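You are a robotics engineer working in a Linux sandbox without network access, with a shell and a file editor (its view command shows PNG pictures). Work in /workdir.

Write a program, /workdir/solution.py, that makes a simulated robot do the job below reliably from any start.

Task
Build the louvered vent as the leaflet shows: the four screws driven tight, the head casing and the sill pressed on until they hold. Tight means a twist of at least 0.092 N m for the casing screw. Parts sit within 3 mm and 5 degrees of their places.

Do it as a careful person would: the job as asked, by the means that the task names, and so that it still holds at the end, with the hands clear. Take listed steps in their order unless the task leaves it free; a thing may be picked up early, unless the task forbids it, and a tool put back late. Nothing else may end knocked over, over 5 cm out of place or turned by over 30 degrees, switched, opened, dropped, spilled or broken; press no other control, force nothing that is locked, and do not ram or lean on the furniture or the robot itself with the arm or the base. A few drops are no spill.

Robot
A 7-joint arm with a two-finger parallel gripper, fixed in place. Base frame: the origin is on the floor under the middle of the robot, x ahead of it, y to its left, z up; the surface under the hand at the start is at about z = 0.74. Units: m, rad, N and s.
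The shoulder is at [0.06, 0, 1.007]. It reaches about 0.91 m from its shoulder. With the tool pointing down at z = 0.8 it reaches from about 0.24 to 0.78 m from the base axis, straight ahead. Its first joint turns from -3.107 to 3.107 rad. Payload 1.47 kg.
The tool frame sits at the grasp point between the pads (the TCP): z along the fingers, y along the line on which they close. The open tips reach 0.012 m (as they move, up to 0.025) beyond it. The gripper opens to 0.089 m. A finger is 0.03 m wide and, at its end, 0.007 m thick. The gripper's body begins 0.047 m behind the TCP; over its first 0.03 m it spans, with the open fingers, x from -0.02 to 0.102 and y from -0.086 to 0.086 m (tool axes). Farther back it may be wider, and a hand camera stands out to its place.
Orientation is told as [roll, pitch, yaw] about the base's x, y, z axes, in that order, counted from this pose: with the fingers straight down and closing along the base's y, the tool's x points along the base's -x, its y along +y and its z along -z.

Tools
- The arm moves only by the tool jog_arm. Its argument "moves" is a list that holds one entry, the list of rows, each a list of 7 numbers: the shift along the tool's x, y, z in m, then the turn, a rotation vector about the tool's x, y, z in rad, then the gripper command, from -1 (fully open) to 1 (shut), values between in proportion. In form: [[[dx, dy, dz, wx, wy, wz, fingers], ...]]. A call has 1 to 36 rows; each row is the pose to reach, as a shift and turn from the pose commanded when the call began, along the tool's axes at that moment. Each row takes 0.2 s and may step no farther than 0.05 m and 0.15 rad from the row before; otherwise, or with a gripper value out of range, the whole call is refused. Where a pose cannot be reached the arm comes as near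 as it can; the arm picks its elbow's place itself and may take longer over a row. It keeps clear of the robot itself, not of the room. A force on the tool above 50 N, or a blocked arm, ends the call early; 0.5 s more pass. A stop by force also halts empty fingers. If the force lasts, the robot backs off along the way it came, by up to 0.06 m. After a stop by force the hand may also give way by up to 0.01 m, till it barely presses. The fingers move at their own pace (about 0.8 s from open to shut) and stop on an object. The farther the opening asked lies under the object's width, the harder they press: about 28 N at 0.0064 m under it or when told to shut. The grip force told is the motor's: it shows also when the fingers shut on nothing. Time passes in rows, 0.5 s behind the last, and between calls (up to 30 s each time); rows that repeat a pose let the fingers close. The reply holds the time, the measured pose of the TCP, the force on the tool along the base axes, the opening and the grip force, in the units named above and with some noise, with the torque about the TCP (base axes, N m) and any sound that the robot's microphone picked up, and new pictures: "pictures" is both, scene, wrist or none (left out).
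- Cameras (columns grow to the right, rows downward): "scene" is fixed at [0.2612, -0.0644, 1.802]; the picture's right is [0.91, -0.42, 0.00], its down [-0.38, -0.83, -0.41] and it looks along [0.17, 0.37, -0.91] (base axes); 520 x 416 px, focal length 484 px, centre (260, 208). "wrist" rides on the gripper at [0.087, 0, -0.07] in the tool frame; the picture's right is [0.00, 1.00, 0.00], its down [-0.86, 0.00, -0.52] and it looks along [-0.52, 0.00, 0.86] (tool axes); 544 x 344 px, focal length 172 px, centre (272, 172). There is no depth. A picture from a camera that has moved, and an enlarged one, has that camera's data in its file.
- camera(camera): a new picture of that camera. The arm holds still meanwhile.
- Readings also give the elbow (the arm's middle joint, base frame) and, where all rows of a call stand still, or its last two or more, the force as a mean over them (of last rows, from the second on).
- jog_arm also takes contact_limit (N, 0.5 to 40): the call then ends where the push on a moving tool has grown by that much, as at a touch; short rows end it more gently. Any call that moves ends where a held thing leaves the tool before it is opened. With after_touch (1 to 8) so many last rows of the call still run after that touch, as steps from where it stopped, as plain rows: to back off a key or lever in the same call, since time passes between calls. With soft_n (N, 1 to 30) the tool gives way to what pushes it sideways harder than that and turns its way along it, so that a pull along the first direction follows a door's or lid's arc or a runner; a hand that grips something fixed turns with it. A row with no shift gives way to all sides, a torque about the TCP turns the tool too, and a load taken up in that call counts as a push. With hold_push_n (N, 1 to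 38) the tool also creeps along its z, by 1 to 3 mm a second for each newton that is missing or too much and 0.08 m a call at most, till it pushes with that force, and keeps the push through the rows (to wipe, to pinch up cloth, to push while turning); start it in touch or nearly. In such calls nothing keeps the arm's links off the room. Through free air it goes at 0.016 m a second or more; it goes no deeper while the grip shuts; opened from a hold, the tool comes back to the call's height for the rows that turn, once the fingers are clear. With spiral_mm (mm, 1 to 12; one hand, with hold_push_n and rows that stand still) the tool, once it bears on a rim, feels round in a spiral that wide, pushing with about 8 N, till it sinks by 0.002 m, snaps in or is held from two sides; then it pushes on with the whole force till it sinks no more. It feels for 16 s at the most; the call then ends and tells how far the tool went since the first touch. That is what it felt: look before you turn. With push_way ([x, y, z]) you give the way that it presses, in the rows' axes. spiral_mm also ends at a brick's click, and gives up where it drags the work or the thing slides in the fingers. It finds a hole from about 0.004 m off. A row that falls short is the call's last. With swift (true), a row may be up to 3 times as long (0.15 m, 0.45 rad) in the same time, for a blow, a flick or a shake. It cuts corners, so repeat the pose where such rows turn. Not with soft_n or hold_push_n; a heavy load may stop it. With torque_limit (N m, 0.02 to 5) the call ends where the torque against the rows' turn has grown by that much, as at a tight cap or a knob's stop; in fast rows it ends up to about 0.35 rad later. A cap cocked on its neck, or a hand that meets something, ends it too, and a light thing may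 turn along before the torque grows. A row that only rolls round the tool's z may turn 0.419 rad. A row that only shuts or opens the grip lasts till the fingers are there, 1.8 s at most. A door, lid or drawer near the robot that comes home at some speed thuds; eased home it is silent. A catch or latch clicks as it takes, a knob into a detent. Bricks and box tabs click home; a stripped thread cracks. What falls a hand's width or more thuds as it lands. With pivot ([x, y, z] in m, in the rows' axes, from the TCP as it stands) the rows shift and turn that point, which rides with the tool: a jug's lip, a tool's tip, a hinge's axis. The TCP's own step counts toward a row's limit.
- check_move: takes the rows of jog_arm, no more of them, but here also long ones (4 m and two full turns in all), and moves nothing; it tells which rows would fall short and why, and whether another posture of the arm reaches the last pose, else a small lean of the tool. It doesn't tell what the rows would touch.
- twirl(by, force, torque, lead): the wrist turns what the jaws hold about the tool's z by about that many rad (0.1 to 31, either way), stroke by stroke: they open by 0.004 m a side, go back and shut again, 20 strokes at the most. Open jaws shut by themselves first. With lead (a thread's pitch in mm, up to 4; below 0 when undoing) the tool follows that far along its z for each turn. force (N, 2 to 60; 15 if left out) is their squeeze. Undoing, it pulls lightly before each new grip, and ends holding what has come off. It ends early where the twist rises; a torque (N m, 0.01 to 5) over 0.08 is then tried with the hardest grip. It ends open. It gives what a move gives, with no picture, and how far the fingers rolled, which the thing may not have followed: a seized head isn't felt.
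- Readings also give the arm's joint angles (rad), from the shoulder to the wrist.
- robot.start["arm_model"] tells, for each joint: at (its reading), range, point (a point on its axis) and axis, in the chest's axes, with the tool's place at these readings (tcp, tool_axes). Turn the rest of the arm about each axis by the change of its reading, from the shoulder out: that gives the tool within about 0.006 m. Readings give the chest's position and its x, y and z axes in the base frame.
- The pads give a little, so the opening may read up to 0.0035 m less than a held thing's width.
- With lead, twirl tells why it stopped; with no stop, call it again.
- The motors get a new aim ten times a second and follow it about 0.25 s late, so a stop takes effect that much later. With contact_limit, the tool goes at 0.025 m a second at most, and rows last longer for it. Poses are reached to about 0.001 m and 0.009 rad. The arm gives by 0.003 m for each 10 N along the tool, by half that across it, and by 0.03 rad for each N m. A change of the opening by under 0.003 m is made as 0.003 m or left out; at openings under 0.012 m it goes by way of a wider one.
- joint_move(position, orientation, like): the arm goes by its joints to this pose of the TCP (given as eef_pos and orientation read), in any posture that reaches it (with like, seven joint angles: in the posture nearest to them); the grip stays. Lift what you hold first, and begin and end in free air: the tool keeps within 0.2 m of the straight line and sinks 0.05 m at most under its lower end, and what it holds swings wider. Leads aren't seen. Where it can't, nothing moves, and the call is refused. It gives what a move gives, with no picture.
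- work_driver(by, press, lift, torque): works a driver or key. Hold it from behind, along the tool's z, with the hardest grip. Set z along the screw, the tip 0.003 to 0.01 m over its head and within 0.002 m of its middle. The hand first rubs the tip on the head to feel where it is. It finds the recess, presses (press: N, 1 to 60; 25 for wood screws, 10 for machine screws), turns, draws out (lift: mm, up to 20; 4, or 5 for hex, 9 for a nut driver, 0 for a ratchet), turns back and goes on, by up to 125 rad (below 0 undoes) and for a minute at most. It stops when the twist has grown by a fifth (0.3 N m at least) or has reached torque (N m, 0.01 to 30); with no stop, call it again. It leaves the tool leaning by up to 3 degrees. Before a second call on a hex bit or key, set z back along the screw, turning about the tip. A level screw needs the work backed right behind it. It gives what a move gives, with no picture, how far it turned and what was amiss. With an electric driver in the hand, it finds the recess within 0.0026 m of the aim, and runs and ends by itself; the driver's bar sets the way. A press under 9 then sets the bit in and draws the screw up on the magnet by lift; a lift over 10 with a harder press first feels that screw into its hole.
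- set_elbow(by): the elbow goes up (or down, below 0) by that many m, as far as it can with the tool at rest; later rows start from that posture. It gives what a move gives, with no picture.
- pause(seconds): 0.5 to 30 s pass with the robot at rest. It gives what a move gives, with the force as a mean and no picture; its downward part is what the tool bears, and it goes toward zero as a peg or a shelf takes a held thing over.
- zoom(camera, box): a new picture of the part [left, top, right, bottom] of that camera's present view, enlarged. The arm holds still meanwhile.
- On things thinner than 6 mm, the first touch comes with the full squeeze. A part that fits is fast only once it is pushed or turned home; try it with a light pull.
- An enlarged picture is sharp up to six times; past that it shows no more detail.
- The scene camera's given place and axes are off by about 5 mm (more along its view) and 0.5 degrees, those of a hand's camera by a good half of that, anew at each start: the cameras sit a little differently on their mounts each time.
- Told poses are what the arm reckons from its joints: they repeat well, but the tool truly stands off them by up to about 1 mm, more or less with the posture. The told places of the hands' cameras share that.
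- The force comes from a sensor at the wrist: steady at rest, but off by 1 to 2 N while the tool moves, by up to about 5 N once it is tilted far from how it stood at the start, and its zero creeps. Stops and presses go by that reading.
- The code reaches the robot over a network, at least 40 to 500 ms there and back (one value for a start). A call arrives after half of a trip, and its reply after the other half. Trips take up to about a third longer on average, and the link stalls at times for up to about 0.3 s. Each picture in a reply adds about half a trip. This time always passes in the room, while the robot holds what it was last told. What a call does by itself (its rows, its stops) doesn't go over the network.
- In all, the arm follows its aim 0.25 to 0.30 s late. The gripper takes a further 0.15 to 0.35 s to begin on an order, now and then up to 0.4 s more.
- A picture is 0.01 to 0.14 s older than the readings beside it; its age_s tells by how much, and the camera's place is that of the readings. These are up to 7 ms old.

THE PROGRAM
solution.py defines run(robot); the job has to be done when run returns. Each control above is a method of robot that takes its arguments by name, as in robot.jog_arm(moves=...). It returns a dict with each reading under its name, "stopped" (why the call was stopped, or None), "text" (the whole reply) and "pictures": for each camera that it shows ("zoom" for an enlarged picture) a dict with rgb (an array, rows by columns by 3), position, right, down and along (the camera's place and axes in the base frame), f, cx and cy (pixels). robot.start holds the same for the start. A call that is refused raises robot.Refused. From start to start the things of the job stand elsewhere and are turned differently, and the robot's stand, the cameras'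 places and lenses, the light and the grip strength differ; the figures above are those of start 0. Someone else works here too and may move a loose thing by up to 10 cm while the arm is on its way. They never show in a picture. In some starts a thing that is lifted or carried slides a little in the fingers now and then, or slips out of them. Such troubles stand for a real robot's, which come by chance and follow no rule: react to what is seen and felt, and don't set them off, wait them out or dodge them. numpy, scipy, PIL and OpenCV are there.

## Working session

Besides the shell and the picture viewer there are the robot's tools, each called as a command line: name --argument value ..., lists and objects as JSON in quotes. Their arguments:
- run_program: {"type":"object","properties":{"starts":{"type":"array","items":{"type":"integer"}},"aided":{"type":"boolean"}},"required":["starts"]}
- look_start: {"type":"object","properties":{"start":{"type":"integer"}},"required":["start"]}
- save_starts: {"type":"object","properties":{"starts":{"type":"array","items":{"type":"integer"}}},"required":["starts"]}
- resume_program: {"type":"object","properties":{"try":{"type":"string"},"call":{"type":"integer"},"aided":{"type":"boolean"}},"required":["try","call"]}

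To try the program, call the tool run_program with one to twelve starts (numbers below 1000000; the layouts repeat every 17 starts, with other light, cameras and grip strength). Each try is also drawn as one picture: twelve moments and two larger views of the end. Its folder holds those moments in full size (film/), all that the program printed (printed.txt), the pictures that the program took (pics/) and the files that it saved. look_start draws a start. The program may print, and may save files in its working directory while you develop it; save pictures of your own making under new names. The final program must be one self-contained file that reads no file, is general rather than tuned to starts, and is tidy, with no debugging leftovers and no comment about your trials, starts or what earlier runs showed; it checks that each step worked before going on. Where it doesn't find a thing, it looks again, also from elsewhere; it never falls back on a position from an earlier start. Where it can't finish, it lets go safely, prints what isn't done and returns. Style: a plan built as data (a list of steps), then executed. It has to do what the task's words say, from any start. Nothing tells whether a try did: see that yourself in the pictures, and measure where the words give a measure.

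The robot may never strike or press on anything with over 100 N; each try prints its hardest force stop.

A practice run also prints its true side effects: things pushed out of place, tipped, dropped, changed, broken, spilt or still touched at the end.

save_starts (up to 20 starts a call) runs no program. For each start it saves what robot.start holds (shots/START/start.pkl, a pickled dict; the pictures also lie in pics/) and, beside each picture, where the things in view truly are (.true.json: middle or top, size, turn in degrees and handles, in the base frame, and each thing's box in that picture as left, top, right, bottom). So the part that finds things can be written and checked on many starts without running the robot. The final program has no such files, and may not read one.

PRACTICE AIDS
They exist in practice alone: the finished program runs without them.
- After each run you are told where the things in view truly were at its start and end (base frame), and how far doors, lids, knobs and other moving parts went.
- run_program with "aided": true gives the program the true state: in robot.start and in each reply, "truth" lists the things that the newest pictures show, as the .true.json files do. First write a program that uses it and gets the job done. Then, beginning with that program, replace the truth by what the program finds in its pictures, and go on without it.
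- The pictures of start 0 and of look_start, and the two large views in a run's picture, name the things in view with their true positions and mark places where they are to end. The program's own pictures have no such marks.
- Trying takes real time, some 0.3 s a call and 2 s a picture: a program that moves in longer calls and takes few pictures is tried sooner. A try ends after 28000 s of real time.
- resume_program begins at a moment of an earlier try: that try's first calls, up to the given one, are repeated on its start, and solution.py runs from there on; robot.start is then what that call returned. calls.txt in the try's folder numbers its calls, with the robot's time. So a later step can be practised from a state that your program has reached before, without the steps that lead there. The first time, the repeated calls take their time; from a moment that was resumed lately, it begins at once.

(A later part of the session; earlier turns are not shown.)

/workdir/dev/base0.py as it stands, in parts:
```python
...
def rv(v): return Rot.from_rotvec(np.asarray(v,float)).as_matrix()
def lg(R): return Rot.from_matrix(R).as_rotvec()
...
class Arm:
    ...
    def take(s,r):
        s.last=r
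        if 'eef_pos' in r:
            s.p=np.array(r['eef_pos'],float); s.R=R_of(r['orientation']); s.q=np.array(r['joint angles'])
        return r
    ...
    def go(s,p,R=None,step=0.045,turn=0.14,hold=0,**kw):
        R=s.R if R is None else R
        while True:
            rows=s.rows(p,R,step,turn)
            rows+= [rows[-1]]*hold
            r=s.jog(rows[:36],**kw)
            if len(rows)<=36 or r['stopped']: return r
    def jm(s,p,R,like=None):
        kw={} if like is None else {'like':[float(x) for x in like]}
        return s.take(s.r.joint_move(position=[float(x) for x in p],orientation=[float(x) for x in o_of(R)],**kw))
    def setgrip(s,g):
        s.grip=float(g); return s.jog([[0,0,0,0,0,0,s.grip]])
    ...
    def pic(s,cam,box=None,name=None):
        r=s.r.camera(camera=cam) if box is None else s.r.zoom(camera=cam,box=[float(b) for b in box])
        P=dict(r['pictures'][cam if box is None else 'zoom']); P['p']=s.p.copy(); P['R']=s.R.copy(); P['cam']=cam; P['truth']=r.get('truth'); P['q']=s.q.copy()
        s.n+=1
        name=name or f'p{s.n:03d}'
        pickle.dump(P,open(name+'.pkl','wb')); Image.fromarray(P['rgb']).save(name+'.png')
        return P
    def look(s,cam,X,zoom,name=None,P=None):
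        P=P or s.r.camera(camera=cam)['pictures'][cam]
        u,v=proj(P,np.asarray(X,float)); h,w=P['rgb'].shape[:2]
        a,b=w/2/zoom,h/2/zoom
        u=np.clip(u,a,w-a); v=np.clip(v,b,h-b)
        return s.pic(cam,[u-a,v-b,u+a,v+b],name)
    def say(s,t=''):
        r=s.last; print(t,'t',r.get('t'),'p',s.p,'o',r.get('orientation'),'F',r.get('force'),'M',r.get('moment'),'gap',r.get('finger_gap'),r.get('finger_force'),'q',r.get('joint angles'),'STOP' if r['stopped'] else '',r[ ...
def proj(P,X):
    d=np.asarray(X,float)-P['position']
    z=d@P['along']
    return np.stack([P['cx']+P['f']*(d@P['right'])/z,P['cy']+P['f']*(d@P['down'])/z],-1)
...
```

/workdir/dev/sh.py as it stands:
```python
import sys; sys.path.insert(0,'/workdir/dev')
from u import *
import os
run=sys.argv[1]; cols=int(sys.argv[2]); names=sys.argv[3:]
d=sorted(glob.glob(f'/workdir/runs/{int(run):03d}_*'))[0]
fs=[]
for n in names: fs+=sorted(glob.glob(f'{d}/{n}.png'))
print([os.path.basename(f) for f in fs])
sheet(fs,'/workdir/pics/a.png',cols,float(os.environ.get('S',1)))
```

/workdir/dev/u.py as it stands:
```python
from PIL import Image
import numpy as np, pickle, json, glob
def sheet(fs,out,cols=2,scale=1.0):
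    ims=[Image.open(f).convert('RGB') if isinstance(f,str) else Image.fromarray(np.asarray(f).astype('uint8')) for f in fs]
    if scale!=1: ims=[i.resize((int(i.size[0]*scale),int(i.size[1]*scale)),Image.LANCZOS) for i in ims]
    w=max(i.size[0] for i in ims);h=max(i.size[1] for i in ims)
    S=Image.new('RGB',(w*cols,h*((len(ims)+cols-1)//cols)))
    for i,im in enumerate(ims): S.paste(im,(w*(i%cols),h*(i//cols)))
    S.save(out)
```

View /workdir/pics/a.png

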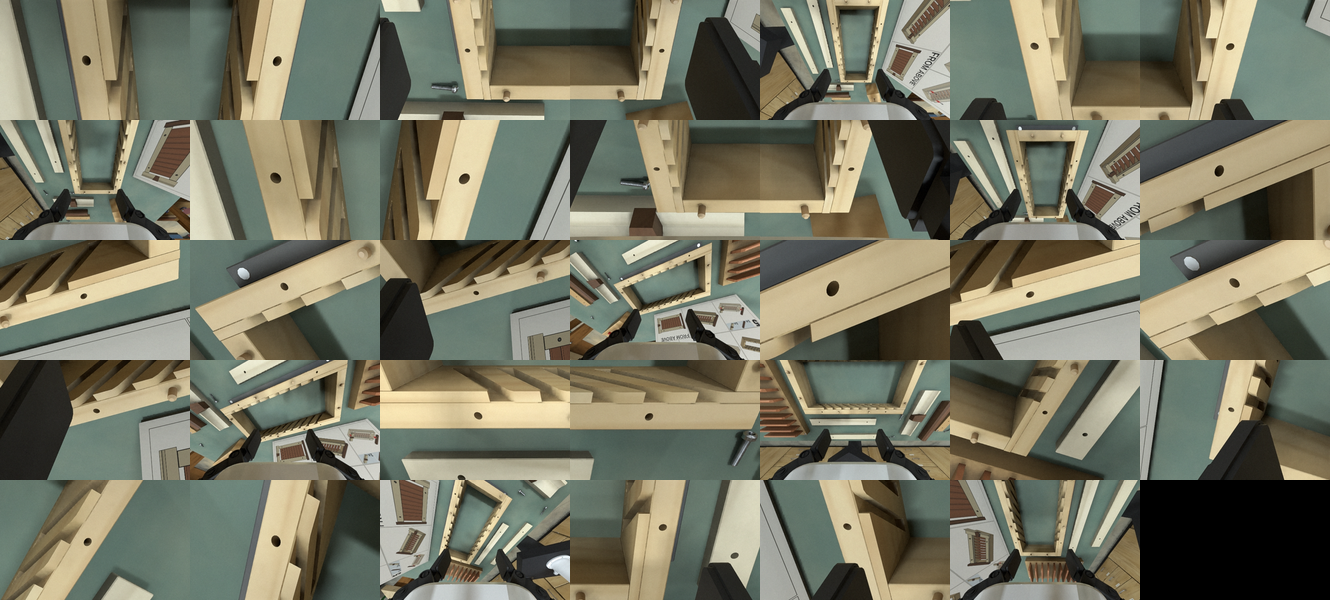

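```bash
cd /workdir; cat > dev/t2.py <<'E'
import sys; sys.path.insert(0,'/workdir/dev')
from base0 import *
import glob, cv2
from scipy import ndimage as ni
from scipy.optimize import least_squares
C=np.array([0.4635,0.4635,0.0]); U=np.array([1,-1,0])/2**.5; V=np.array([1,1,0])/2**.5; Z=np.array([0,0,1.])
W=lambda u,v,z:C+u*U+v*V+z*Z
H=[W(u,v,0.79) for u in (-0.108,0.108) for v in (-0.072,0.072)]
def ortho(P,o,ex,ey,nx,ny,res):
    gx,gy=np.meshgrid((np.arange(nx)-(nx-1)/2)*res,(np.arange(ny)-(ny-1)/2)*res)
    X=o+gx[...,None]*ex+gy[...,None]*ey
    uv=(proj(P,X)-OFF).astype(np.float32)
    return cv2.remap(P['rgb'],uv[...,0],uv[...,1],cv2.INTER_LINEAR),X
OFF=0.5
def hole(P,h):
    im,X=ortho(P,h,U,-V,241,241,0.0001)
    g=im.astype(float).mean(2)
    yy,xx=np.mgrid[-35:36,-35:36]; r=np.hypot(xx,yy)
    k=(r<17)/(r<17).sum()-((r>24)&(r<34))/((r>24)&(r<34)).sum()
    s=cv2.filter2D(np.log(g+10),-1,k)
    y,x=np.unravel_index(s[35:-35,35:-35].argmin(),(171,171)); y+=35;x+=35
    for _ in range(2):
        p=g[y-35:y+36,x-35:x+36]; bg=np.median(p[(r>25)&(r<34)]); fg=np.median(p[r<12])
        w=np.clip((bg-p)/(bg-fg)*2-0.5,0,1)*(r<28)
        cx,cy=(w*xx).sum()/w.sum(),(w*yy).sum()/w.sum()
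    return proj(P,h+U*(x+cx-120)*1e-4-V*(y+cy-120)*1e-4),2*np.sqrt(w.sum()/np.pi)*0.1,fg/bg
def fixcam(P,d):
    A=np.c_[P['right'],P['down'],P['along']]
    Q=dict(P); Q['position']=P['position']+A@d[:3]; B=A@rv(d[3:6]); Q['right'],Q['down'],Q['along']=B.T
    if len(d)>6: Q['f']=P['f']*(1+d[6])
    return Q
if __name__=='__main__':
    obs=[]
    for f in sorted(glob.glob('runs/006_start0/k?_[0-3].pkl')):
        P=pickle.load(open(f,'rb')); j=int(f[-5])
        uv,d,c=hole(P,H[j]); obs.append((P,j,uv,f[-8:-4],d,c))
    for nd in (6,7):
      def res(x):
        o=[]
        for P,j,uv,*_ in obs:
            Q=fixcam(P,x[:nd]); X=x[nd+3*j:nd+3+3*j]
            o+=list((proj(Q,X)-uv)/P['f']*((X-Q['position'])@Q['along'])*1000)
        return np.array(o)
      s=least_squares(res,np.r_[np.zeros(nd),np.ravel(H)],loss='soft_l1',f_scale=0.3)
      print(np.round(s.x[:nd]*1000,2)); X=s.x[nd:].reshape(4,3)-C; print(np.round(np.c_[X@U,X@V,X[:,2]]*1000,2))
      if nd==6:
        np.save('dev/cal0.npy',s.x)
        for o,r in zip(obs,s.fun.reshape(-1,2)): print(o[3],np.round(o[4:],2),np.round(r,2))
      print(s.fun.std())
E
python3 dev/t2.py
```

```text
[  3.46  11.39 -13.34   1.87  -1.03  -1.09]
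[[-105.2   -74.45  802.71]
 [-104.92   73.24  802.61]
 [ 104.42  -74.53  803.23]
 [ 104.67   72.9   802.94]]
k0_0 [4.18 0.13] [0.15 0.1 ]
k0_1 [4.21 0.16] [0.06 0.15]
k0_2 [3.58 0.64] [ 0.05 -0.01]
k0_3 [3.64 0.43] [0.22 0.12]
k1_2 [4.2  0.29] [-0.22 -0.04]
k1_3 [4.18 0.25] [ 0.   -0.08]
k2_0 [4.19 0.19] [ 0.03 -0.05]
k2_1 [4.21 0.24] [ 0.12 -0.01]
k2_2 [3.96 0.92] [-12.06 -12.38]
k2_3 [4.37 0.92] [-6.78 -8.53]
k3_0 [4.24 0.13] [-0.09 -0.02]
k3_1 [4.15 0.22] [ 0.05 -0.09]
k3_2 [4.21 0.24] [-0.06  0.31]
k3_3 [4.08 0.19] [-0.1   0.27]
k4_0 [4.26 0.18] [ 0.09 -0.13]
k4_1 [4.16 0.24] [ 0.2  -0.04]
k4_2 [4.22 0.26] [-0.01  0.26]
k4_3 [4.11 0.23] [-0.04  0.25]
k5_0 [4.23 0.3 ] [-0.14 -0.05]
k5_2 [4.21 0.28] [ 0.3  -0.03]
k6_0 [4.08 0.19] [0.03 0.15]
k6_1 [4.18 0.32] [0.1  0.05]
k6_2 [4.13 0.16] [-0.05  0.12]
k6_3 [4.21 0.12] [0.04 0.09]
k7_0 [4.23 0.3 ] [ 0.03 -0.27]
k7_1 [4.19 0.28] [-0.03 -0.26]
2.7389774200361776
[  3.46  11.39 -13.34   1.87  -1.03  -1.09  -0.02]
[[-105.2   -74.45  802.72]
 [-104.92   73.24  802.62]
 [ 104.42  -74.53  803.24]
 [ 104.67   72.9   802.95]]
2.738974247400074
```

```bash
cd /workdir; cat > dev/kin.py <<'E'
class Kin:
    def __init__(s,start):
        m=start['arm_model']; c=np.array(start['chest position']); A=np.array(start['chest axes']).T
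        s.q0=np.array(m['at']); s.lim=np.array(m['range'])
        s.pt=np.array(m['point'])@A.T+c; s.ax=np.array(m['axis'])@A.T; s.ax/=np.linalg.norm(s.ax,axis=1)[:,None]
        s.p0=A@np.array(m['tcp'])+c; s.R0=Rot.from_matrix(A@np.array(m['tool_axes']).T).as_matrix()
    def fk(s,q):
        R=np.eye(3); t=np.zeros(3); pts=[]; axs=[]
        for i in range(7):
            pts.append(R@s.pt[i]+t); axs.append(R@s.ax[i])
            Ri=rv(s.ax[i]*(q[i]-s.q0[i])); t=t+R@(s.pt[i]-Ri@s.pt[i]); R=R@Ri
        return R@s.p0+t,R@s.R0,np.array(pts),np.array(axs)
    def ik(s,p,R,q,n=60,rest=None):
        q=np.array(q,float)
        for _ in range(n):
            pp,RR,pts,axs=s.fk(q)
            e=np.r_[p-pp,0.3*lg(R@RR.T)]
            J=np.r_[np.cross(axs,pp-pts).T,0.3*axs.T]
            Ji=J.T@np.linalg.inv(J@J.T+1e-4*np.eye(6))
            dq=Ji@e
            if rest is not None: dq+=(np.eye(7)-Ji@J)@(0.3*(rest-q)*np.array([0,0,1,0,0,0,0]))
            q=np.clip(q+dq*min(1,0.3/(np.abs(dq).max()+1e-9)),s.lim[:,0],s.lim[:,1])
        return q,np.linalg.norm(e)
E
cat > dev/t3.py <<'E'
import sys; sys.path.insert(0,'/workdir/dev')
from base0 import *
exec(open('dev/kin.py').read())
st=pickle.load(open('shots/0/start.pkl','rb')); K=Kin(st)
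print(K.fk(np.array([0.894, 0.541, -0.236, 1.567, 0.141, 1.051, -1.735]))[0])
print(np.round(K.fk(np.zeros(7))[2],4),np.round(K.fk(np.zeros(7))[3],3),K.fk(np.zeros(7))[:2])
Z=np.array([0,0,1.])
for name,C,yaw in [('0',(0.4635,0.4635),-45),('14',(0.569,0.428),-45),('4',(0.463,0.322),-45),('13',(0.392,0.392),-45),('1',(0.392,0.463),-45),('8',(0.605,0.15),-90),('9',(0.555,-0.15),-90),('15',(0.505,-0.1),-90)]:
  C=np.r_[C,0]; U=np.array([np.cos(np.radians(yaw)),np.sin(np.radians(yaw)),0]); V=np.cross(Z,U)
  for sg in (-1,1):
    for u in (-0.1,0.13):
      z=-(U+Z)/2**.5; x=sg*V; R=np.c_[x,np.cross(z,x),z]
      p=C+u*U+0.8*Z
      best=None
      for j7 in (-2.5,0,2.5):
        q,e=K.ik(p,R,[np.arctan2(p[1],p[0]),0.5,0,1.5,0,1,j7],rest=np.zeros(7))
        if best is None or e<best[1]-1e-4: best=(q,e)
      print(name,sg,u,np.round(best[0],2),round(best[1],4))
E
python3 dev/t3.py
```

```text
[0.51952551 0.39216095 0.88114962]
[[ 0.0601 -0.      1.0069]
 [ 0.0601 -0.      1.0069]
 [ 0.0601 -0.      1.2999]
 [ 0.1126  0.      1.2999]
 [ 0.0351  0.      1.6423]
 [ 0.0351  0.      1.6423]
 [-0.041   0.      1.7393]] [[ 0.  0.  1.]
 [ 0.  1.  0.]
 [ 0. -0.  1.]
 [ 0.  1.  0.]
 [-0. -0.  1.]
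 [ 0.  1.  0.]
 [-0. -0.  1.]] (array([-4.09104496e-02,  3.29343384e-05,  1.88909682e+00]), array([[-9.99999988e-01, -1.39324974e-04, -6.34779465e-05],
       [ 1.39329309e-04, -9.99999988e-01, -6.82920584e-05],
       [-6.34684309e-05, -6.83009020e-05,  9.99999996e-01]]))
0 -1 -0.1 [0.78 0.78 0.   1.53 0.93 1.08 2.57] 0.0
0 -1 0.13 [ 0.39  0.96 -0.    1.19  0.72  1.41  2.47] 0.0
0 1 -0.1 [ 0.78  0.78 -0.    1.53  0.93  1.08 -0.58] 0.0
0 1 0.13 [ 0.39  0.96 -0.    1.19  0.72  1.41 -0.67] 0.0
14 -1 -0.1 [0.61 1.   0.   1.13 0.81 1.29 2.62] 0.0
14 -1 0.13 [0.2  1.39 0.33 0.44 0.35 1.67 2.67] 0.0351
14 1 -0.1 [ 0.61  1.   -0.    1.13  0.81  1.29 -0.53] 0.0
14 1 0.13 [ 0.24  1.54  0.33  0.16  0.35  1.78 -0.43] 0.0326
4 -1 -0.1 [0.59 0.54 0.   1.93 0.9  1.09 2.33] 0.0
4 -1 0.13 [ 0.18  0.81 -0.    1.44  0.63  1.44  2.27] 0.0
4 1 -0.1 [ 0.59  0.54 -0.    1.93  0.9   1.09 -0.81] 0.0
4 1 0.13 [ 0.18  0.81 -0.    1.44  0.63  1.44 -0.87] 0.0
13 -1 -0.1 [0.8  0.51 0.   1.99 1.03 0.97 2.39] 0.0
13 -1 0.13 [ 0.34  0.65 -0.    1.73  0.73  1.27  2.28] 0.0
13 1 -0.1 [ 0.8   0.51 -0.    1.99  1.03  0.97 -0.75] 0.0
13 1 0.13 [ 0.34  0.65 -0.    1.73  0.73  1.27 -0.86] 0.0
1 -1 -0.1 [0.88 0.64 0.   1.77 1.03 0.96 2.51] 0.0
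1 -1 0.13 [ 0.45  0.73 -0.    1.6   0.78  1.25  2.38] 0.0
1 1 -0.1 [ 0.88  0.64 -0.    1.77  1.03  0.96 -0.63] 0.0
1 1 0.13 [ 0.45  0.73 -0.    1.6   0.78  1.25 -0.76] 0.0
8 -1 -0.1 [0.22 0.62 0.   1.82 1.11 0.88 2.54] 0.0
8 -1 0.13 [-0.23  0.63  0.    1.77  0.85  1.15  2.37] 0.0
8 1 -0.1 [ 0.22  0.62 -0.    1.82  1.11  0.88 -0.61] 0.0
8 1 0.13 [-0.23  0.63 -0.    1.77  0.85  1.15 -0.77] 0.0
9 -1 -0.1 [-0.39  0.56 -0.    1.87  0.78  1.2   2.27] 0.0
9 -1 0.13 [-0.75  0.99 -0.    1.11  0.55  1.63  2.26] 0.0
9 1 -0.1 [-0.39  0.57 -0.    1.87  0.78  1.2  -0.87] 0.0
9 1 0.13 [-0.75  0.99 -0.    1.11  0.55  1.63 -0.88] 0.0
15 -1 -0.1 [-0.32  0.4   0.    2.14  0.86  1.09  2.22] 0.0
15 -1 0.13 [-0.73  0.73 -0.    1.58  0.56  1.45  2.16] 0.0
15 1 -0.1 [-0.32  0.4  -0.    2.14  0.86  1.09 -0.92] 0.0
15 1 0.13 [-0.73  0.73 -0.    1.58  0.56  1.45 -0.98] 0.0
```

```bash
cd /workdir; cat > dev/e3.py <<'E'
def run(robot):
    t0=time.time()
    a=Arm(robot); K=Kin(robot.start)
    C=np.array([0.4635,0.4635,0.0]); U=np.array([1,-1,0])/2**.5; V=np.array([1,1,0])/2**.5; Z=np.array([0,0,1.])
    W=lambda u,v,z:C+u*U+v*V+z*Z
    H=[W(u,v,0.79) for u in (-0.105,0.105) for v in (-0.074,0.074)]
    def tool(z,x):
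        z=z/np.linalg.norm(z); x=x-z*(x@z); x/=np.linalg.norm(x); return np.c_[x,np.cross(z,x),z]
    poses=[((0.0,-0.02,0.92),tool(-Z,-U)),((0.0,-0.02,0.92),tool(-Z,-V-0.4*U)),((0.0,-0.02,0.90),tool(-Z-U,-V)),((0.1,-0.02,0.87),tool(-Z-U,-V)),((-0.07,-0.02,0.87),tool(-Z+0.5*V,-V)),((0.05,-0.02,0.87),tool(-Z+0.5*V,-V)),((0.0,-0.02,0.9),tool(-Z+0.6*U,-V))]
    for i,(x,R) in enumerate(poses):
        q,e=min([K.ik(W(*x),R,[0.8,0.5,0,1.5,0,1,j7],rest=np.zeros(7)) for j7 in (-2.5,0,2.5)],key=lambda t:round(t[1],4))
        try: a.jm(W(*x),R,q)
        except robot.Refused as ex: print('refused',ex); continue
        a.say(i); print(np.round(q,2),e)
        if i==2: print(a.last['text'])
        P=a.pic('wrist',name=f'k{i}_f')
        for j,h in enumerate(H):
            u,v=proj(P,h)
            if 10<u<534 and 10<v<285 and (h-P['position'])@P['along']>0:
                Q=a.look('wrist',h,6,f'k{i}_{j}',P)
        if i in (4,5):
            for j,u in enumerate((-0.12,-0.04) if i==4 else (0.04,0.12)): a.look('wrist',W(u,0.06,0.77),3,f'g{i}_{j}',P)
    a.jm(W(-0.16,0,0.85),tool(-Z,-U),[0.8,0.5,0,1.5,0,1,-1.5]); a.setgrip(1); a.say()
    a.go(W(-0.155,0,0.82)); a.say()
    a.go(W(-0.155,0,0.79),step=0.002,contact_limit=3); a.say(); print(a.last['text'])
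    a.take(robot.pause(seconds=0.5)); a.say()
    a.pic('wrist',name='touch')
    a.go(W(-0.155,0,0.85)); a.go(W(-0.1,0,0.85)); a.go(W(-0.1,0,0.77)); a.say()
    a.go(W(-0.1,0,0.74),step=0.002,contact_limit=3); a.say()
    a.take(robot.pause(seconds=0.5)); a.say()
    a.go(W(-0.1,0,0.85))
    print(time.time()-t0)
E
cat dev/base0.py dev/kin.py dev/e3.py > solution.py
```

```text
(no output)
```

run_program --starts '[0]' --aided true

```text
start 0: the program ran to its end; ended at 79 s after 54 calls; force stops 0; side effects: none; picture: runs/007_start0/film.png
truly, at the start (base frame, m): louver slat middle [0.126, 0.55, 0.774], turned 45.0 degrees; louver slat middle [0.146, 0.57, 0.774], turned 45.0 degrees; louver slat middle [0.166, 0.59, 0.774], turned 45.0 degrees; louver slat middle [0.185, 0.609, 0.774], turned 45.0 degrees; louver slat middle [0.205, 0.629, 0.774], turned 45.0 degrees; louver slat middle [0.225, 0.649, 0.774], turned 45.0 degrees; louver slat middle [0.245, 0.669, 0.774], turned 45.0 degrees; louver slat middle [0.265, 0.689, 0.774], turned 45.0 degrees; louver slat middle [0.284, 0.708, 0.774], turned 45.0 degrees; side casing middle [0.297, 0.303, 0.746], turned -45.0 degrees; side casing middle [0.331, 0.399, 0.746], turned 135.0 degrees; head casing middle [0.563, 0.205, 0.755], turned -46.0 degrees; dark sill middle [0.608, 0.11, 0.753], turned 138.0 degrees; casing screw middle [0.435, 0.152, 0.743], turned -135.0 degrees; casing screw middle [0.523, 0.233, 0.743], turned 155.0 degrees; casing screw middle [0.654, -0.005, 0.743], turned -93.0 degrees
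truly, at the end (base frame, m): louver slat middle [0.126, 0.55, 0.774], turned 45.0 degrees; louver slat middle [0.146, 0.57, 0.774], turned 45.0 degrees; louver slat middle [0.166, 0.59, 0.774], turned 45.0 degrees; louver slat middle [0.185, 0.609, 0.774], turned 45.0 degrees; louver slat middle [0.205, 0.629, 0.774], turned 45.0 degrees; louver slat middle [0.225, 0.649, 0.774], turned 45.0 degrees; louver slat middle [0.245, 0.669, 0.774], turned 45.0 degrees; louver slat middle [0.265, 0.689, 0.774], turned 45.0 degrees; louver slat middle [0.284, 0.708, 0.774], turned 45.0 degrees; side casing middle [0.297, 0.303, 0.746], turned -45.0 degrees; side casing middle [0.331, 0.399, 0.746], turned 135.0 degrees; head casing middle [0.563, 0.205, 0.755], turned -46.0 degrees; dark sill middle [0.608, 0.11, 0.753], turned 138.0 degrees; casing screw middle [0.435, 0.152, 0.743], turned -135.0 degrees; casing screw middle [0.523, 0.233, 0.743], turned 155.0 degrees; casing screw middle [0.654, -0.005, 0.743], turned -93.0 degrees
 44.1 p [0.4847 0.4143 0.8704] o [0.002, -0.464, 0.788] F [1.0, -0.2, -1.3] M [0.11, 0.05, 0.02] gap 0.0888 0.1 q [0.846, 0.3, -0.07, 2.149, 0.101, 0.23, 3.044]  
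[ 0.82  0.3  -0.05  2.15  0.07  0.23  3.05] 0.0057450368737941735
6 t 55.1 p [0.449  0.4494 0.9001] o [-0.541, 0.0, 0.784] F [-0.4, -1.0, 0.1] M [0.13, -0.05, 0.08] gap 0.0888 0.0 q [0.998, 0.586, 0.065, 1.473, -0.579, 1.295, -2.648]  
[ 1.05  0.58 -0.    1.48 -0.55  1.28 -2.67] 9.002202739144034e-11
 t 62.8 p [0.35   0.5764 0.8505] o [0.002, 0.002, -0.787] F [0.0, -0.4, 0.5] M [0.07, -0.02, 0.0] gap 0.0 23.1 q [1.065, 0.714, 0.058, 1.36, -0.042, 1.066, -1.227]  
 t 64.7 p [0.3545 0.5733 0.8203] o [0.002, 0.002, -0.787] F [-0.2, -0.2, 0.4] M [0.03, -0.03, 0.0] gap 0.0 22.6 q [1.052, 0.749, 0.059, 1.391, -0.047, 1.002, -1.232]  
 t 66.7 p [0.3545 0.5732 0.8139] o [0.0, 0.0, -0.789] F [0.1, -0.5, 1.0] M [0.02, 0.03, 0.0] gap 0.0 22.3 q [1.052, 0.759, 0.061, 1.395, -0.051, 0.99, -1.23] STOP stopped in row 6: the force on the tool changed by as much as was asked; the commanded pose now lies on the row's line, as far along as the tool got
t: 66.7
eef_pos: [0.3545, 0.5732, 0.8139]
orientation: [0.0, 0.0, -0.789]
force: [0.1, -0.5, 1.0]
moment: [0.02, 0.03, 0.0]
finger_gap: 0.0
finger_force: 22.3
joint angles: [1.052, 0.759, 0.061, 1.395, -0.051, 0.99, -1.23]
elbow: [0.1759, 0.21, 1.184]
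joints allow a turn about the tool's z of: [4.712, -2.094]
chest position: [0.0001, -0.0, 1.0069]
chest axes: [[1.0, 0.0, 0.0], [0.0, 1.0, 0.0], [0.0, 0.0, 1.0]]
stopped in row 6: the force on the tool changed by as much as was asked; the commanded pose now lies on the row's line, as far along as the tool got
 t 68.0 p [0.3545 0.5733 0.8139] o [0.002, 0.002, -0.787] F [0.2, -0.3, 0.6] M [0.03, 0.03, 0.0] gap 0.0 23.0 q [1.052, 0.759, 0.061, 1.395, -0.049, 0.99, -1.23]  
 t 73.1 p [0.3933 0.5344 0.7703] o [0.0, 0.0, -0.787] F [-0.1, -0.5, 0.6] M [0.07, -0.02, 0.0] gap 0.0 22.3 q [0.958, 0.777, 0.07, 1.499, -0.065, 0.867, -1.304]  
 t 75.1 p [0.393  0.5339 0.7637] o [0.0, 0.0, -0.789] F [0.4, -0.2, 1.2] M [-0.02, 0.07, 0.0] gap 0.0 22.6 q [0.958, 0.785, 0.072, 1.503, -0.066, 0.855, -1.302] STOP stopped in row 6: the force on the tool changed by as much as was asked; the commanded pose now lies on the row's line, as far along as the tool got
 t 76.4 p [0.3931 0.534  0.7637] o [0.002, 0.002, -0.789] F [0.4, -0.2, 0.9] M [0.02, 0.05, 0.0] gap 0.0 22.4 q [0.958, 0.785, 0.072, 1.503, -0.066, 0.853, -1.302]  
32.55357313156128
```

```bash
cd /workdir; cat > dev/t4.py <<'E'
import sys; sys.path.insert(0,'/workdir/dev')
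from t2 import *
import t2
H=[W(u,v,0.79) for u in (-0.105,0.105) for v in (-0.074,0.074)]
d0=np.array([3.4,3.9,-2,1.87,-1.03,-1.09])/1000
obs=[]
for f in sorted(glob.glob('runs/00[67]_start0/k?_[0-3].pkl')):
    P=pickle.load(open(f,'rb')); j=int(f[-5])
    uv,d,c=hole(fixcam(P,d0),H[j])
    if c<0.5 and 3.8<d<4.5: obs.append((P,j,uv,f[7]+f[-8:-4],d,c))
nd=6
def res(x):
    o=[]
    for P,j,uv,*_ in obs:
        Q=fixcam(P,x[:nd]); X=x[nd+3*j:nd+3+3*j]
        o+=list((proj(Q,X)-uv)/P['f']*((X-Q['position'])@Q['along'])*1000)
    return np.array(o)
s=least_squares(res,np.r_[np.zeros(nd),np.ravel(H)],loss='soft_l1',f_scale=0.3)
print(np.round(s.x[:nd]*1000,2)); X=s.x[nd:].reshape(4,3)-C; print(np.round(np.c_[X@U,X@V,X[:,2]]*1000,2))
np.save('dev/cal0.npy',s.x)
print(' | '.join(f'{o[3]} {r[0]:.2f} {r[1]:.2f}' for o,r in zip(obs,s.fun.reshape(-1,2))))
print(s.fun.std())
d=s.x[:6]
from u import sheet
def grid(im,o2,res,step=0.01):
    im=im.copy(); h,w=im.shape[:2]
    for i in range(-60,61):
        x=(i*step-o2[0])/res+(w-1)/2
        if 0<=x<w: cv2.line(im,(int(round(x)),0),(int(round(x)),12),(255,255,0),1); cv2.putText(im,str(int(round(i*step*1000))),(int(x)+2,24),0,0.4,(255,255,0),1)
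    for i in range(-100,101):
        y=-(i*step-o2[1])/res+(h-1)/2
        if 0<=y<h: cv2.line(im,(0,int(round(y))),(12,int(round(y))),(255,255,0),1); cv2.putText(im,str(int(round(i*step*1000))),(14,int(y)+4),0,0.4,(255,255,0),1)
    return im
ims=[]
for n,u in [('g4_0',-0.11),('g4_1',-0.03),('g5_0',0.04),('g5_1',0.11)]:
    P=fixcam(pickle.load(open(f'runs/007_start0/{n}.pkl','rb')),d)
    im,_=ortho(P,W(u,0.0595,0.767),U,-Z,1200,620,0.0001)
    im=(255*(im/255.)**0.6).astype('uint8')
    ims.append(grid(im,(u,0.767),0.0001))
sheet([ims[0],ims[3]],'pics/a.png',1)
E
python3 dev/t4.py
```

```text
[ 3.31  4.15 -1.98  1.14 -0.19 -0.39]
[[-105.27  -74.43  789.12]
 [-104.94   73.44  788.99]
 [ 104.72  -74.84  788.87]
 [ 105.01   73.09  788.76]]
6k0_0 0.15 0.25 | 6k0_1 0.08 0.34 | 6k0_2 0.13 0.15 | 6k0_3 0.05 0.15 | 6k1_2 -0.17 -0.03 | 6k1_3 -0.25 -0.05 | 6k2_0 0.06 0.06 | 6k2_1 0.12 0.08 | 6k2_2 0.08 0.03 | 6k2_3 0.09 0.05 | 6k3_0 -0.12 0.20 | 6k3_1 -0.08 0.04 | 6k3_2 -0.01 0.13 | 6k3_3 -0.07 0.12 | 6k4_0 -0.09 0.11 | 6k4_1 -0.11 0.04 | 6k4_2 0.02 0.05 | 6k4_3 -0.08 -0.02 | 6k5_0 -0.16 0.12 | 6k5_2 -0.03 0.02 | 6k6_0 -0.05 0.11 | 6k6_1 -0.07 0.08 | 6k6_2 -0.06 -0.05 | 6k6_3 0.07 -0.08 | 6k7_0 -0.01 -0.17 | 6k7_1 -0.04 -0.11 | 7k0_0 -0.01 -0.12 | 7k0_1 0.02 -0.05 | 7k0_2 0.05 -0.08 | 7k0_3 0.05 -0.07 | 7k1_0 0.02 0.01 | 7k1_1 0.01 -0.06 | 7k1_2 0.08 -0.05 | 7k1_3 0.01 -0.08 | 7k2_0 -0.20 -0.37 | 7k2_1 -0.19 -0.37 | 7k3_0 -0.01 -0.51 | 7k3_1 -0.05 -0.55 | 7k3_2 0.01 -0.55 | 7k3_3 0.02 -0.48 | 7k4_0 0.32 0.26 | 7k4_1 0.23 0.15 | 7k4_3 0.37 0.04 | 7k5_1 0.02 -0.02 | 7k5_2 0.03 -0.09 | 7k5_3 -0.09 -0.04 | 7k6_0 0.21 0.03 | 7k6_1 0.06 0.21 | 7k6_2 -0.16 0.03 | 7k6_3 -0.12 0.17
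0.16588331251826888
```

View /workdir/pics/a.png

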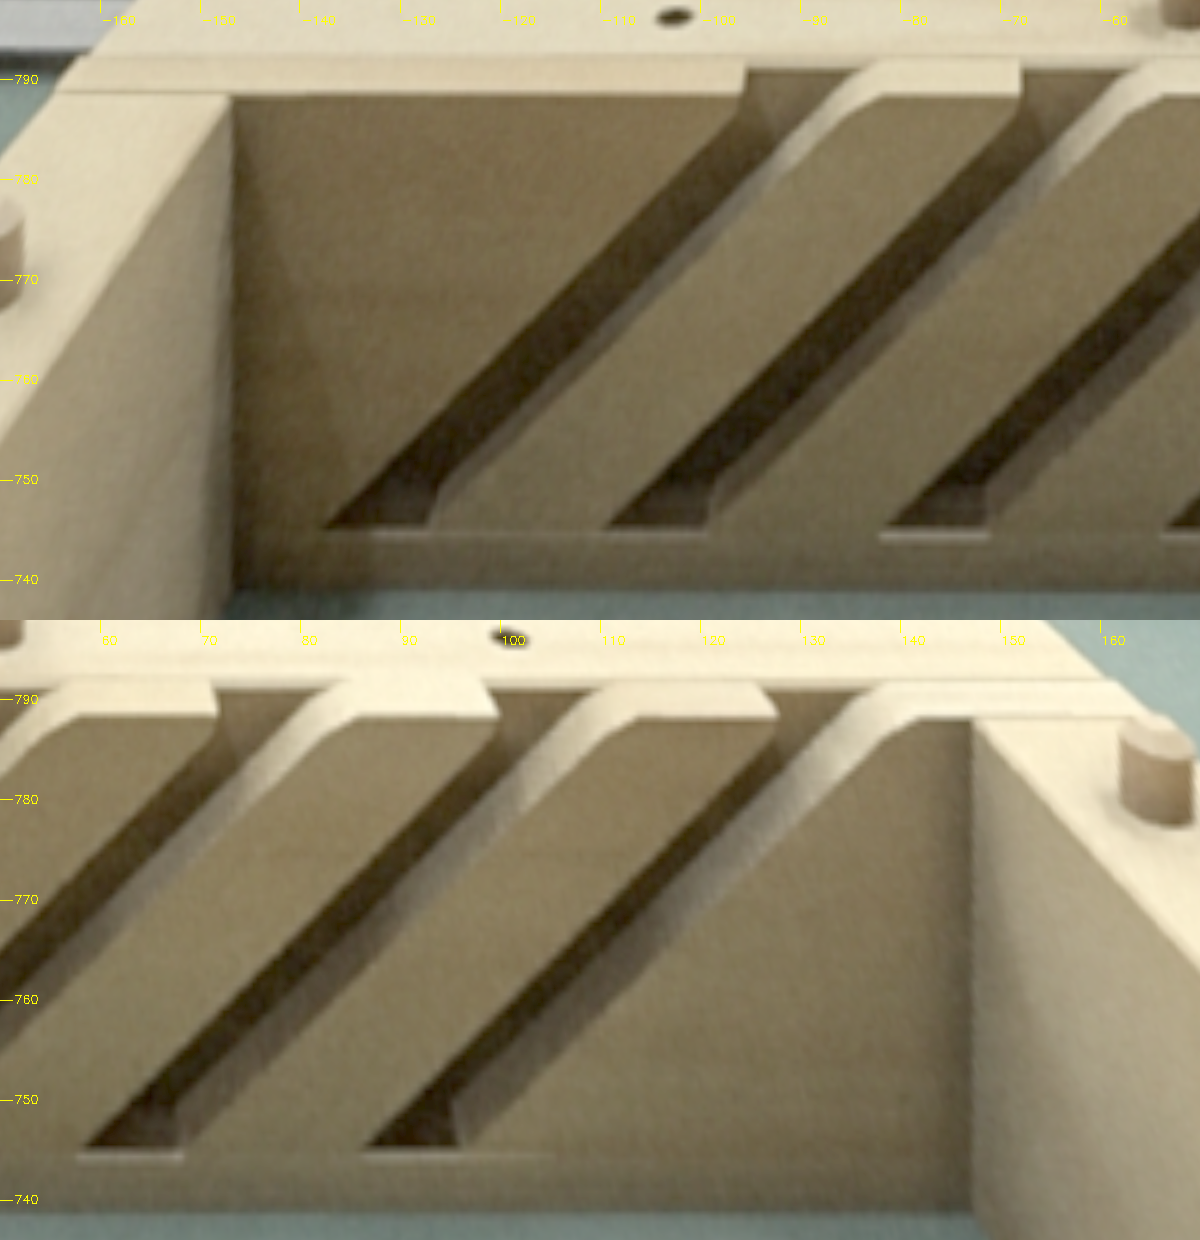

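```bash
cd /workdir; cat > dev/e4.py <<'E'
def run(robot):
    t0=time.time()
    a=Arm(robot); K=Kin(robot.start)
    C=np.array([0.4635,0.4635,0.0]); U=np.array([1,-1,0])/2**.5; V=np.array([1,1,0])/2**.5; Z=np.array([0,0,1.])
    W=lambda u,v,z:C+u*U+v*V+z*Z
    def tool(z,x):
        z=z/np.linalg.norm(z); x=x-z*(x@z); x/=np.linalg.norm(x); return np.c_[x,np.cross(z,x),z]
    def jm(p,R):
        q,e=min([K.ik(p,R,[np.arctan2(p[1],p[0]),0.5,0,1.5,0,1,j7],rest=np.zeros(7)) for j7 in (-2.5,0,2.5)],key=lambda t:round(t[1],4))
        try: a.jm(p,R,q)
        except robot.Refused as ex: print('refused',ex)
    def over(X,x,h=0.10):
        R=tool(-Z,x); jm(np.r_[X[:2],X[2]+h]-R[:,0]*0.07,R); return a.pic('wrist')
    for i,(u,v) in enumerate([(-0.15,0),(0.15,0)]):
        P=over(W(u,v,0.79),-U,0.07); a.look('wrist',W(u,v,0.79),1.5,f't{i}',P)
    for i,(u,v) in enumerate([(-0.05,-0.07),(0.05,-0.07)]):
        P=over(W(u,v,0.79),-U,0.07); a.look('wrist',W(u,v,0.79),3,f'u{i}',P)
    for i,X in enumerate([[0.297,0.303,0.753],[0.331,0.399,0.753]]):
        P=over(np.array(X),V,0.14); a.look('wrist',X,1.6,f's{i}',P)
    X=np.array([0.563,0.205,0.755]); P=over(X,-U); a.look('wrist',X,2,'h0',P)
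    jm(X+[0,0,0.1]+0.02*V,tool(-Z,-V-0.3*U)); P=a.pic('wrist'); a.look('wrist',X+0.098*V,5,'h1',P); a.look('wrist',X-0.098*V,4,'h2',P); a.look('wrist',X,4,'h3',P)
    jm(X+[0,0,0.08]-0.1*V,tool(-Z+0.4*V,-V-0.3*U)); P=a.pic('wrist'); a.look('wrist',X-0.098*V,5,'h4',P)
    X=np.array([0.608,0.11,0.753]); P=over(X,-U); a.look('wrist',X,2,'d0',P)
    jm(X+[0,0,0.08]-0.1*V,tool(-Z+0.4*V,-V-0.3*U)); P=a.pic('wrist'); a.look('wrist',X-0.098*V,5,'d1',P)
    X=np.array([0.435,0.152,0.743]); P=over(X,-U,0.06); a.look('wrist',X,5,'w0',P)
    X=np.array([0.654,-0.005,0.743]); P=over(X,-U,0.06); a.look('wrist',X,5,'w1',P)
    a.go(a.p+[0,0,0.2])
    X=np.array([0.76,0.30,0.85])
    jm(np.array([0.66,0.2,0.95]),tool(-Z+0.7*V,-V-0.2*U)); P=a.pic('wrist',name='x0'); a.look('wrist',X,2,'x1',P)
    print([t for t in P['truth'] if 'driver' in t['name']])
    print(time.time()-t0)
E
cat dev/base0.py dev/kin.py dev/e4.py > solution.py
```

```text
(no output)
```

run_program --starts '[0]' --aided true

```text
start 0: the program ran to its end; ended at 74 s after 45 calls; force stops 0; side effects: none; picture: runs/008_start0/film.png
truly, at the start (base frame, m): louver slat middle [0.126, 0.55, 0.774], turned 45.0 degrees; louver slat middle [0.146, 0.57, 0.774], turned 45.0 degrees; louver slat middle [0.166, 0.59, 0.774], turned 45.0 degrees; louver slat middle [0.185, 0.609, 0.774], turned 45.0 degrees; louver slat middle [0.205, 0.629, 0.774], turned 45.0 degrees; louver slat middle [0.225, 0.649, 0.774], turned 45.0 degrees; louver slat middle [0.245, 0.669, 0.774], turned 45.0 degrees; louver slat middle [0.265, 0.689, 0.774], turned 45.0 degrees; louver slat middle [0.284, 0.708, 0.774], turned 45.0 degrees; side casing middle [0.297, 0.303, 0.746], turned -45.0 degrees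; side casing middle [0.331, 0.399, 0.746], turned 135.0 degrees; head casing middle [0.563, 0.205, 0.755], turned -46.0 degrees; dark sill middle [0.608, 0.11, 0.753], turned 138.0 degrees; casing screw middle [0.435, 0.152, 0.743], turned -135.0 degrees; casing screw middle [0.523, 0.233, 0.743], turned 155.0 degrees; casing screw middle [0.654, -0.005, 0.743], turned -93.0 degrees
truly, at the end (base frame, m): louver slat middle [0.126, 0.55, 0.774], turned 45.0 degrees; louver slat middle [0.146, 0.57, 0.774], turned 45.0 degrees; louver slat middle [0.166, 0.59, 0.774], turned 45.0 degrees; louver slat middle [0.185, 0.609, 0.774], turned 45.0 degrees; louver slat middle [0.205, 0.629, 0.774], turned 45.0 degrees; louver slat middle [0.225, 0.649, 0.774], turned 45.0 degrees; louver slat middle [0.245, 0.669, 0.774], turned 45.0 degrees; louver slat middle [0.265, 0.689, 0.774], turned 45.0 degrees; louver slat middle [0.284, 0.708, 0.774], turned 45.0 degrees; side casing middle [0.297, 0.303, 0.746], turned -45.0 degrees; side casing middle [0.331, 0.399, 0.746], turned 135.0 degrees; head casing middle [0.563, 0.205, 0.755], turned -46.0 degrees; dark sill middle [0.608, 0.11, 0.753], turned 138.0 degrees; casing screw middle [0.654, -0.005, 0.743], turned -93.0 degrees; casing screw middle [0.837, 0.143, 0.743], turned -55.0 degrees; electric cross screwdriver middle [0.75, 0.338, 0.899], turned -26.0 degrees
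[]
29.471870183944702
```

```bash
cd /workdir; python3 dev/sh.py 8 3 'h?' 'd?' 'w?' 'x?' 's0'
```

```text
['h0.png', 'h1.png', 'h2.png', 'h3.png', 'h4.png', 'd0.png', 'd1.png', 'w0.png', 'w1.png', 'x0.png', 'x1.png', 's0.png']
```

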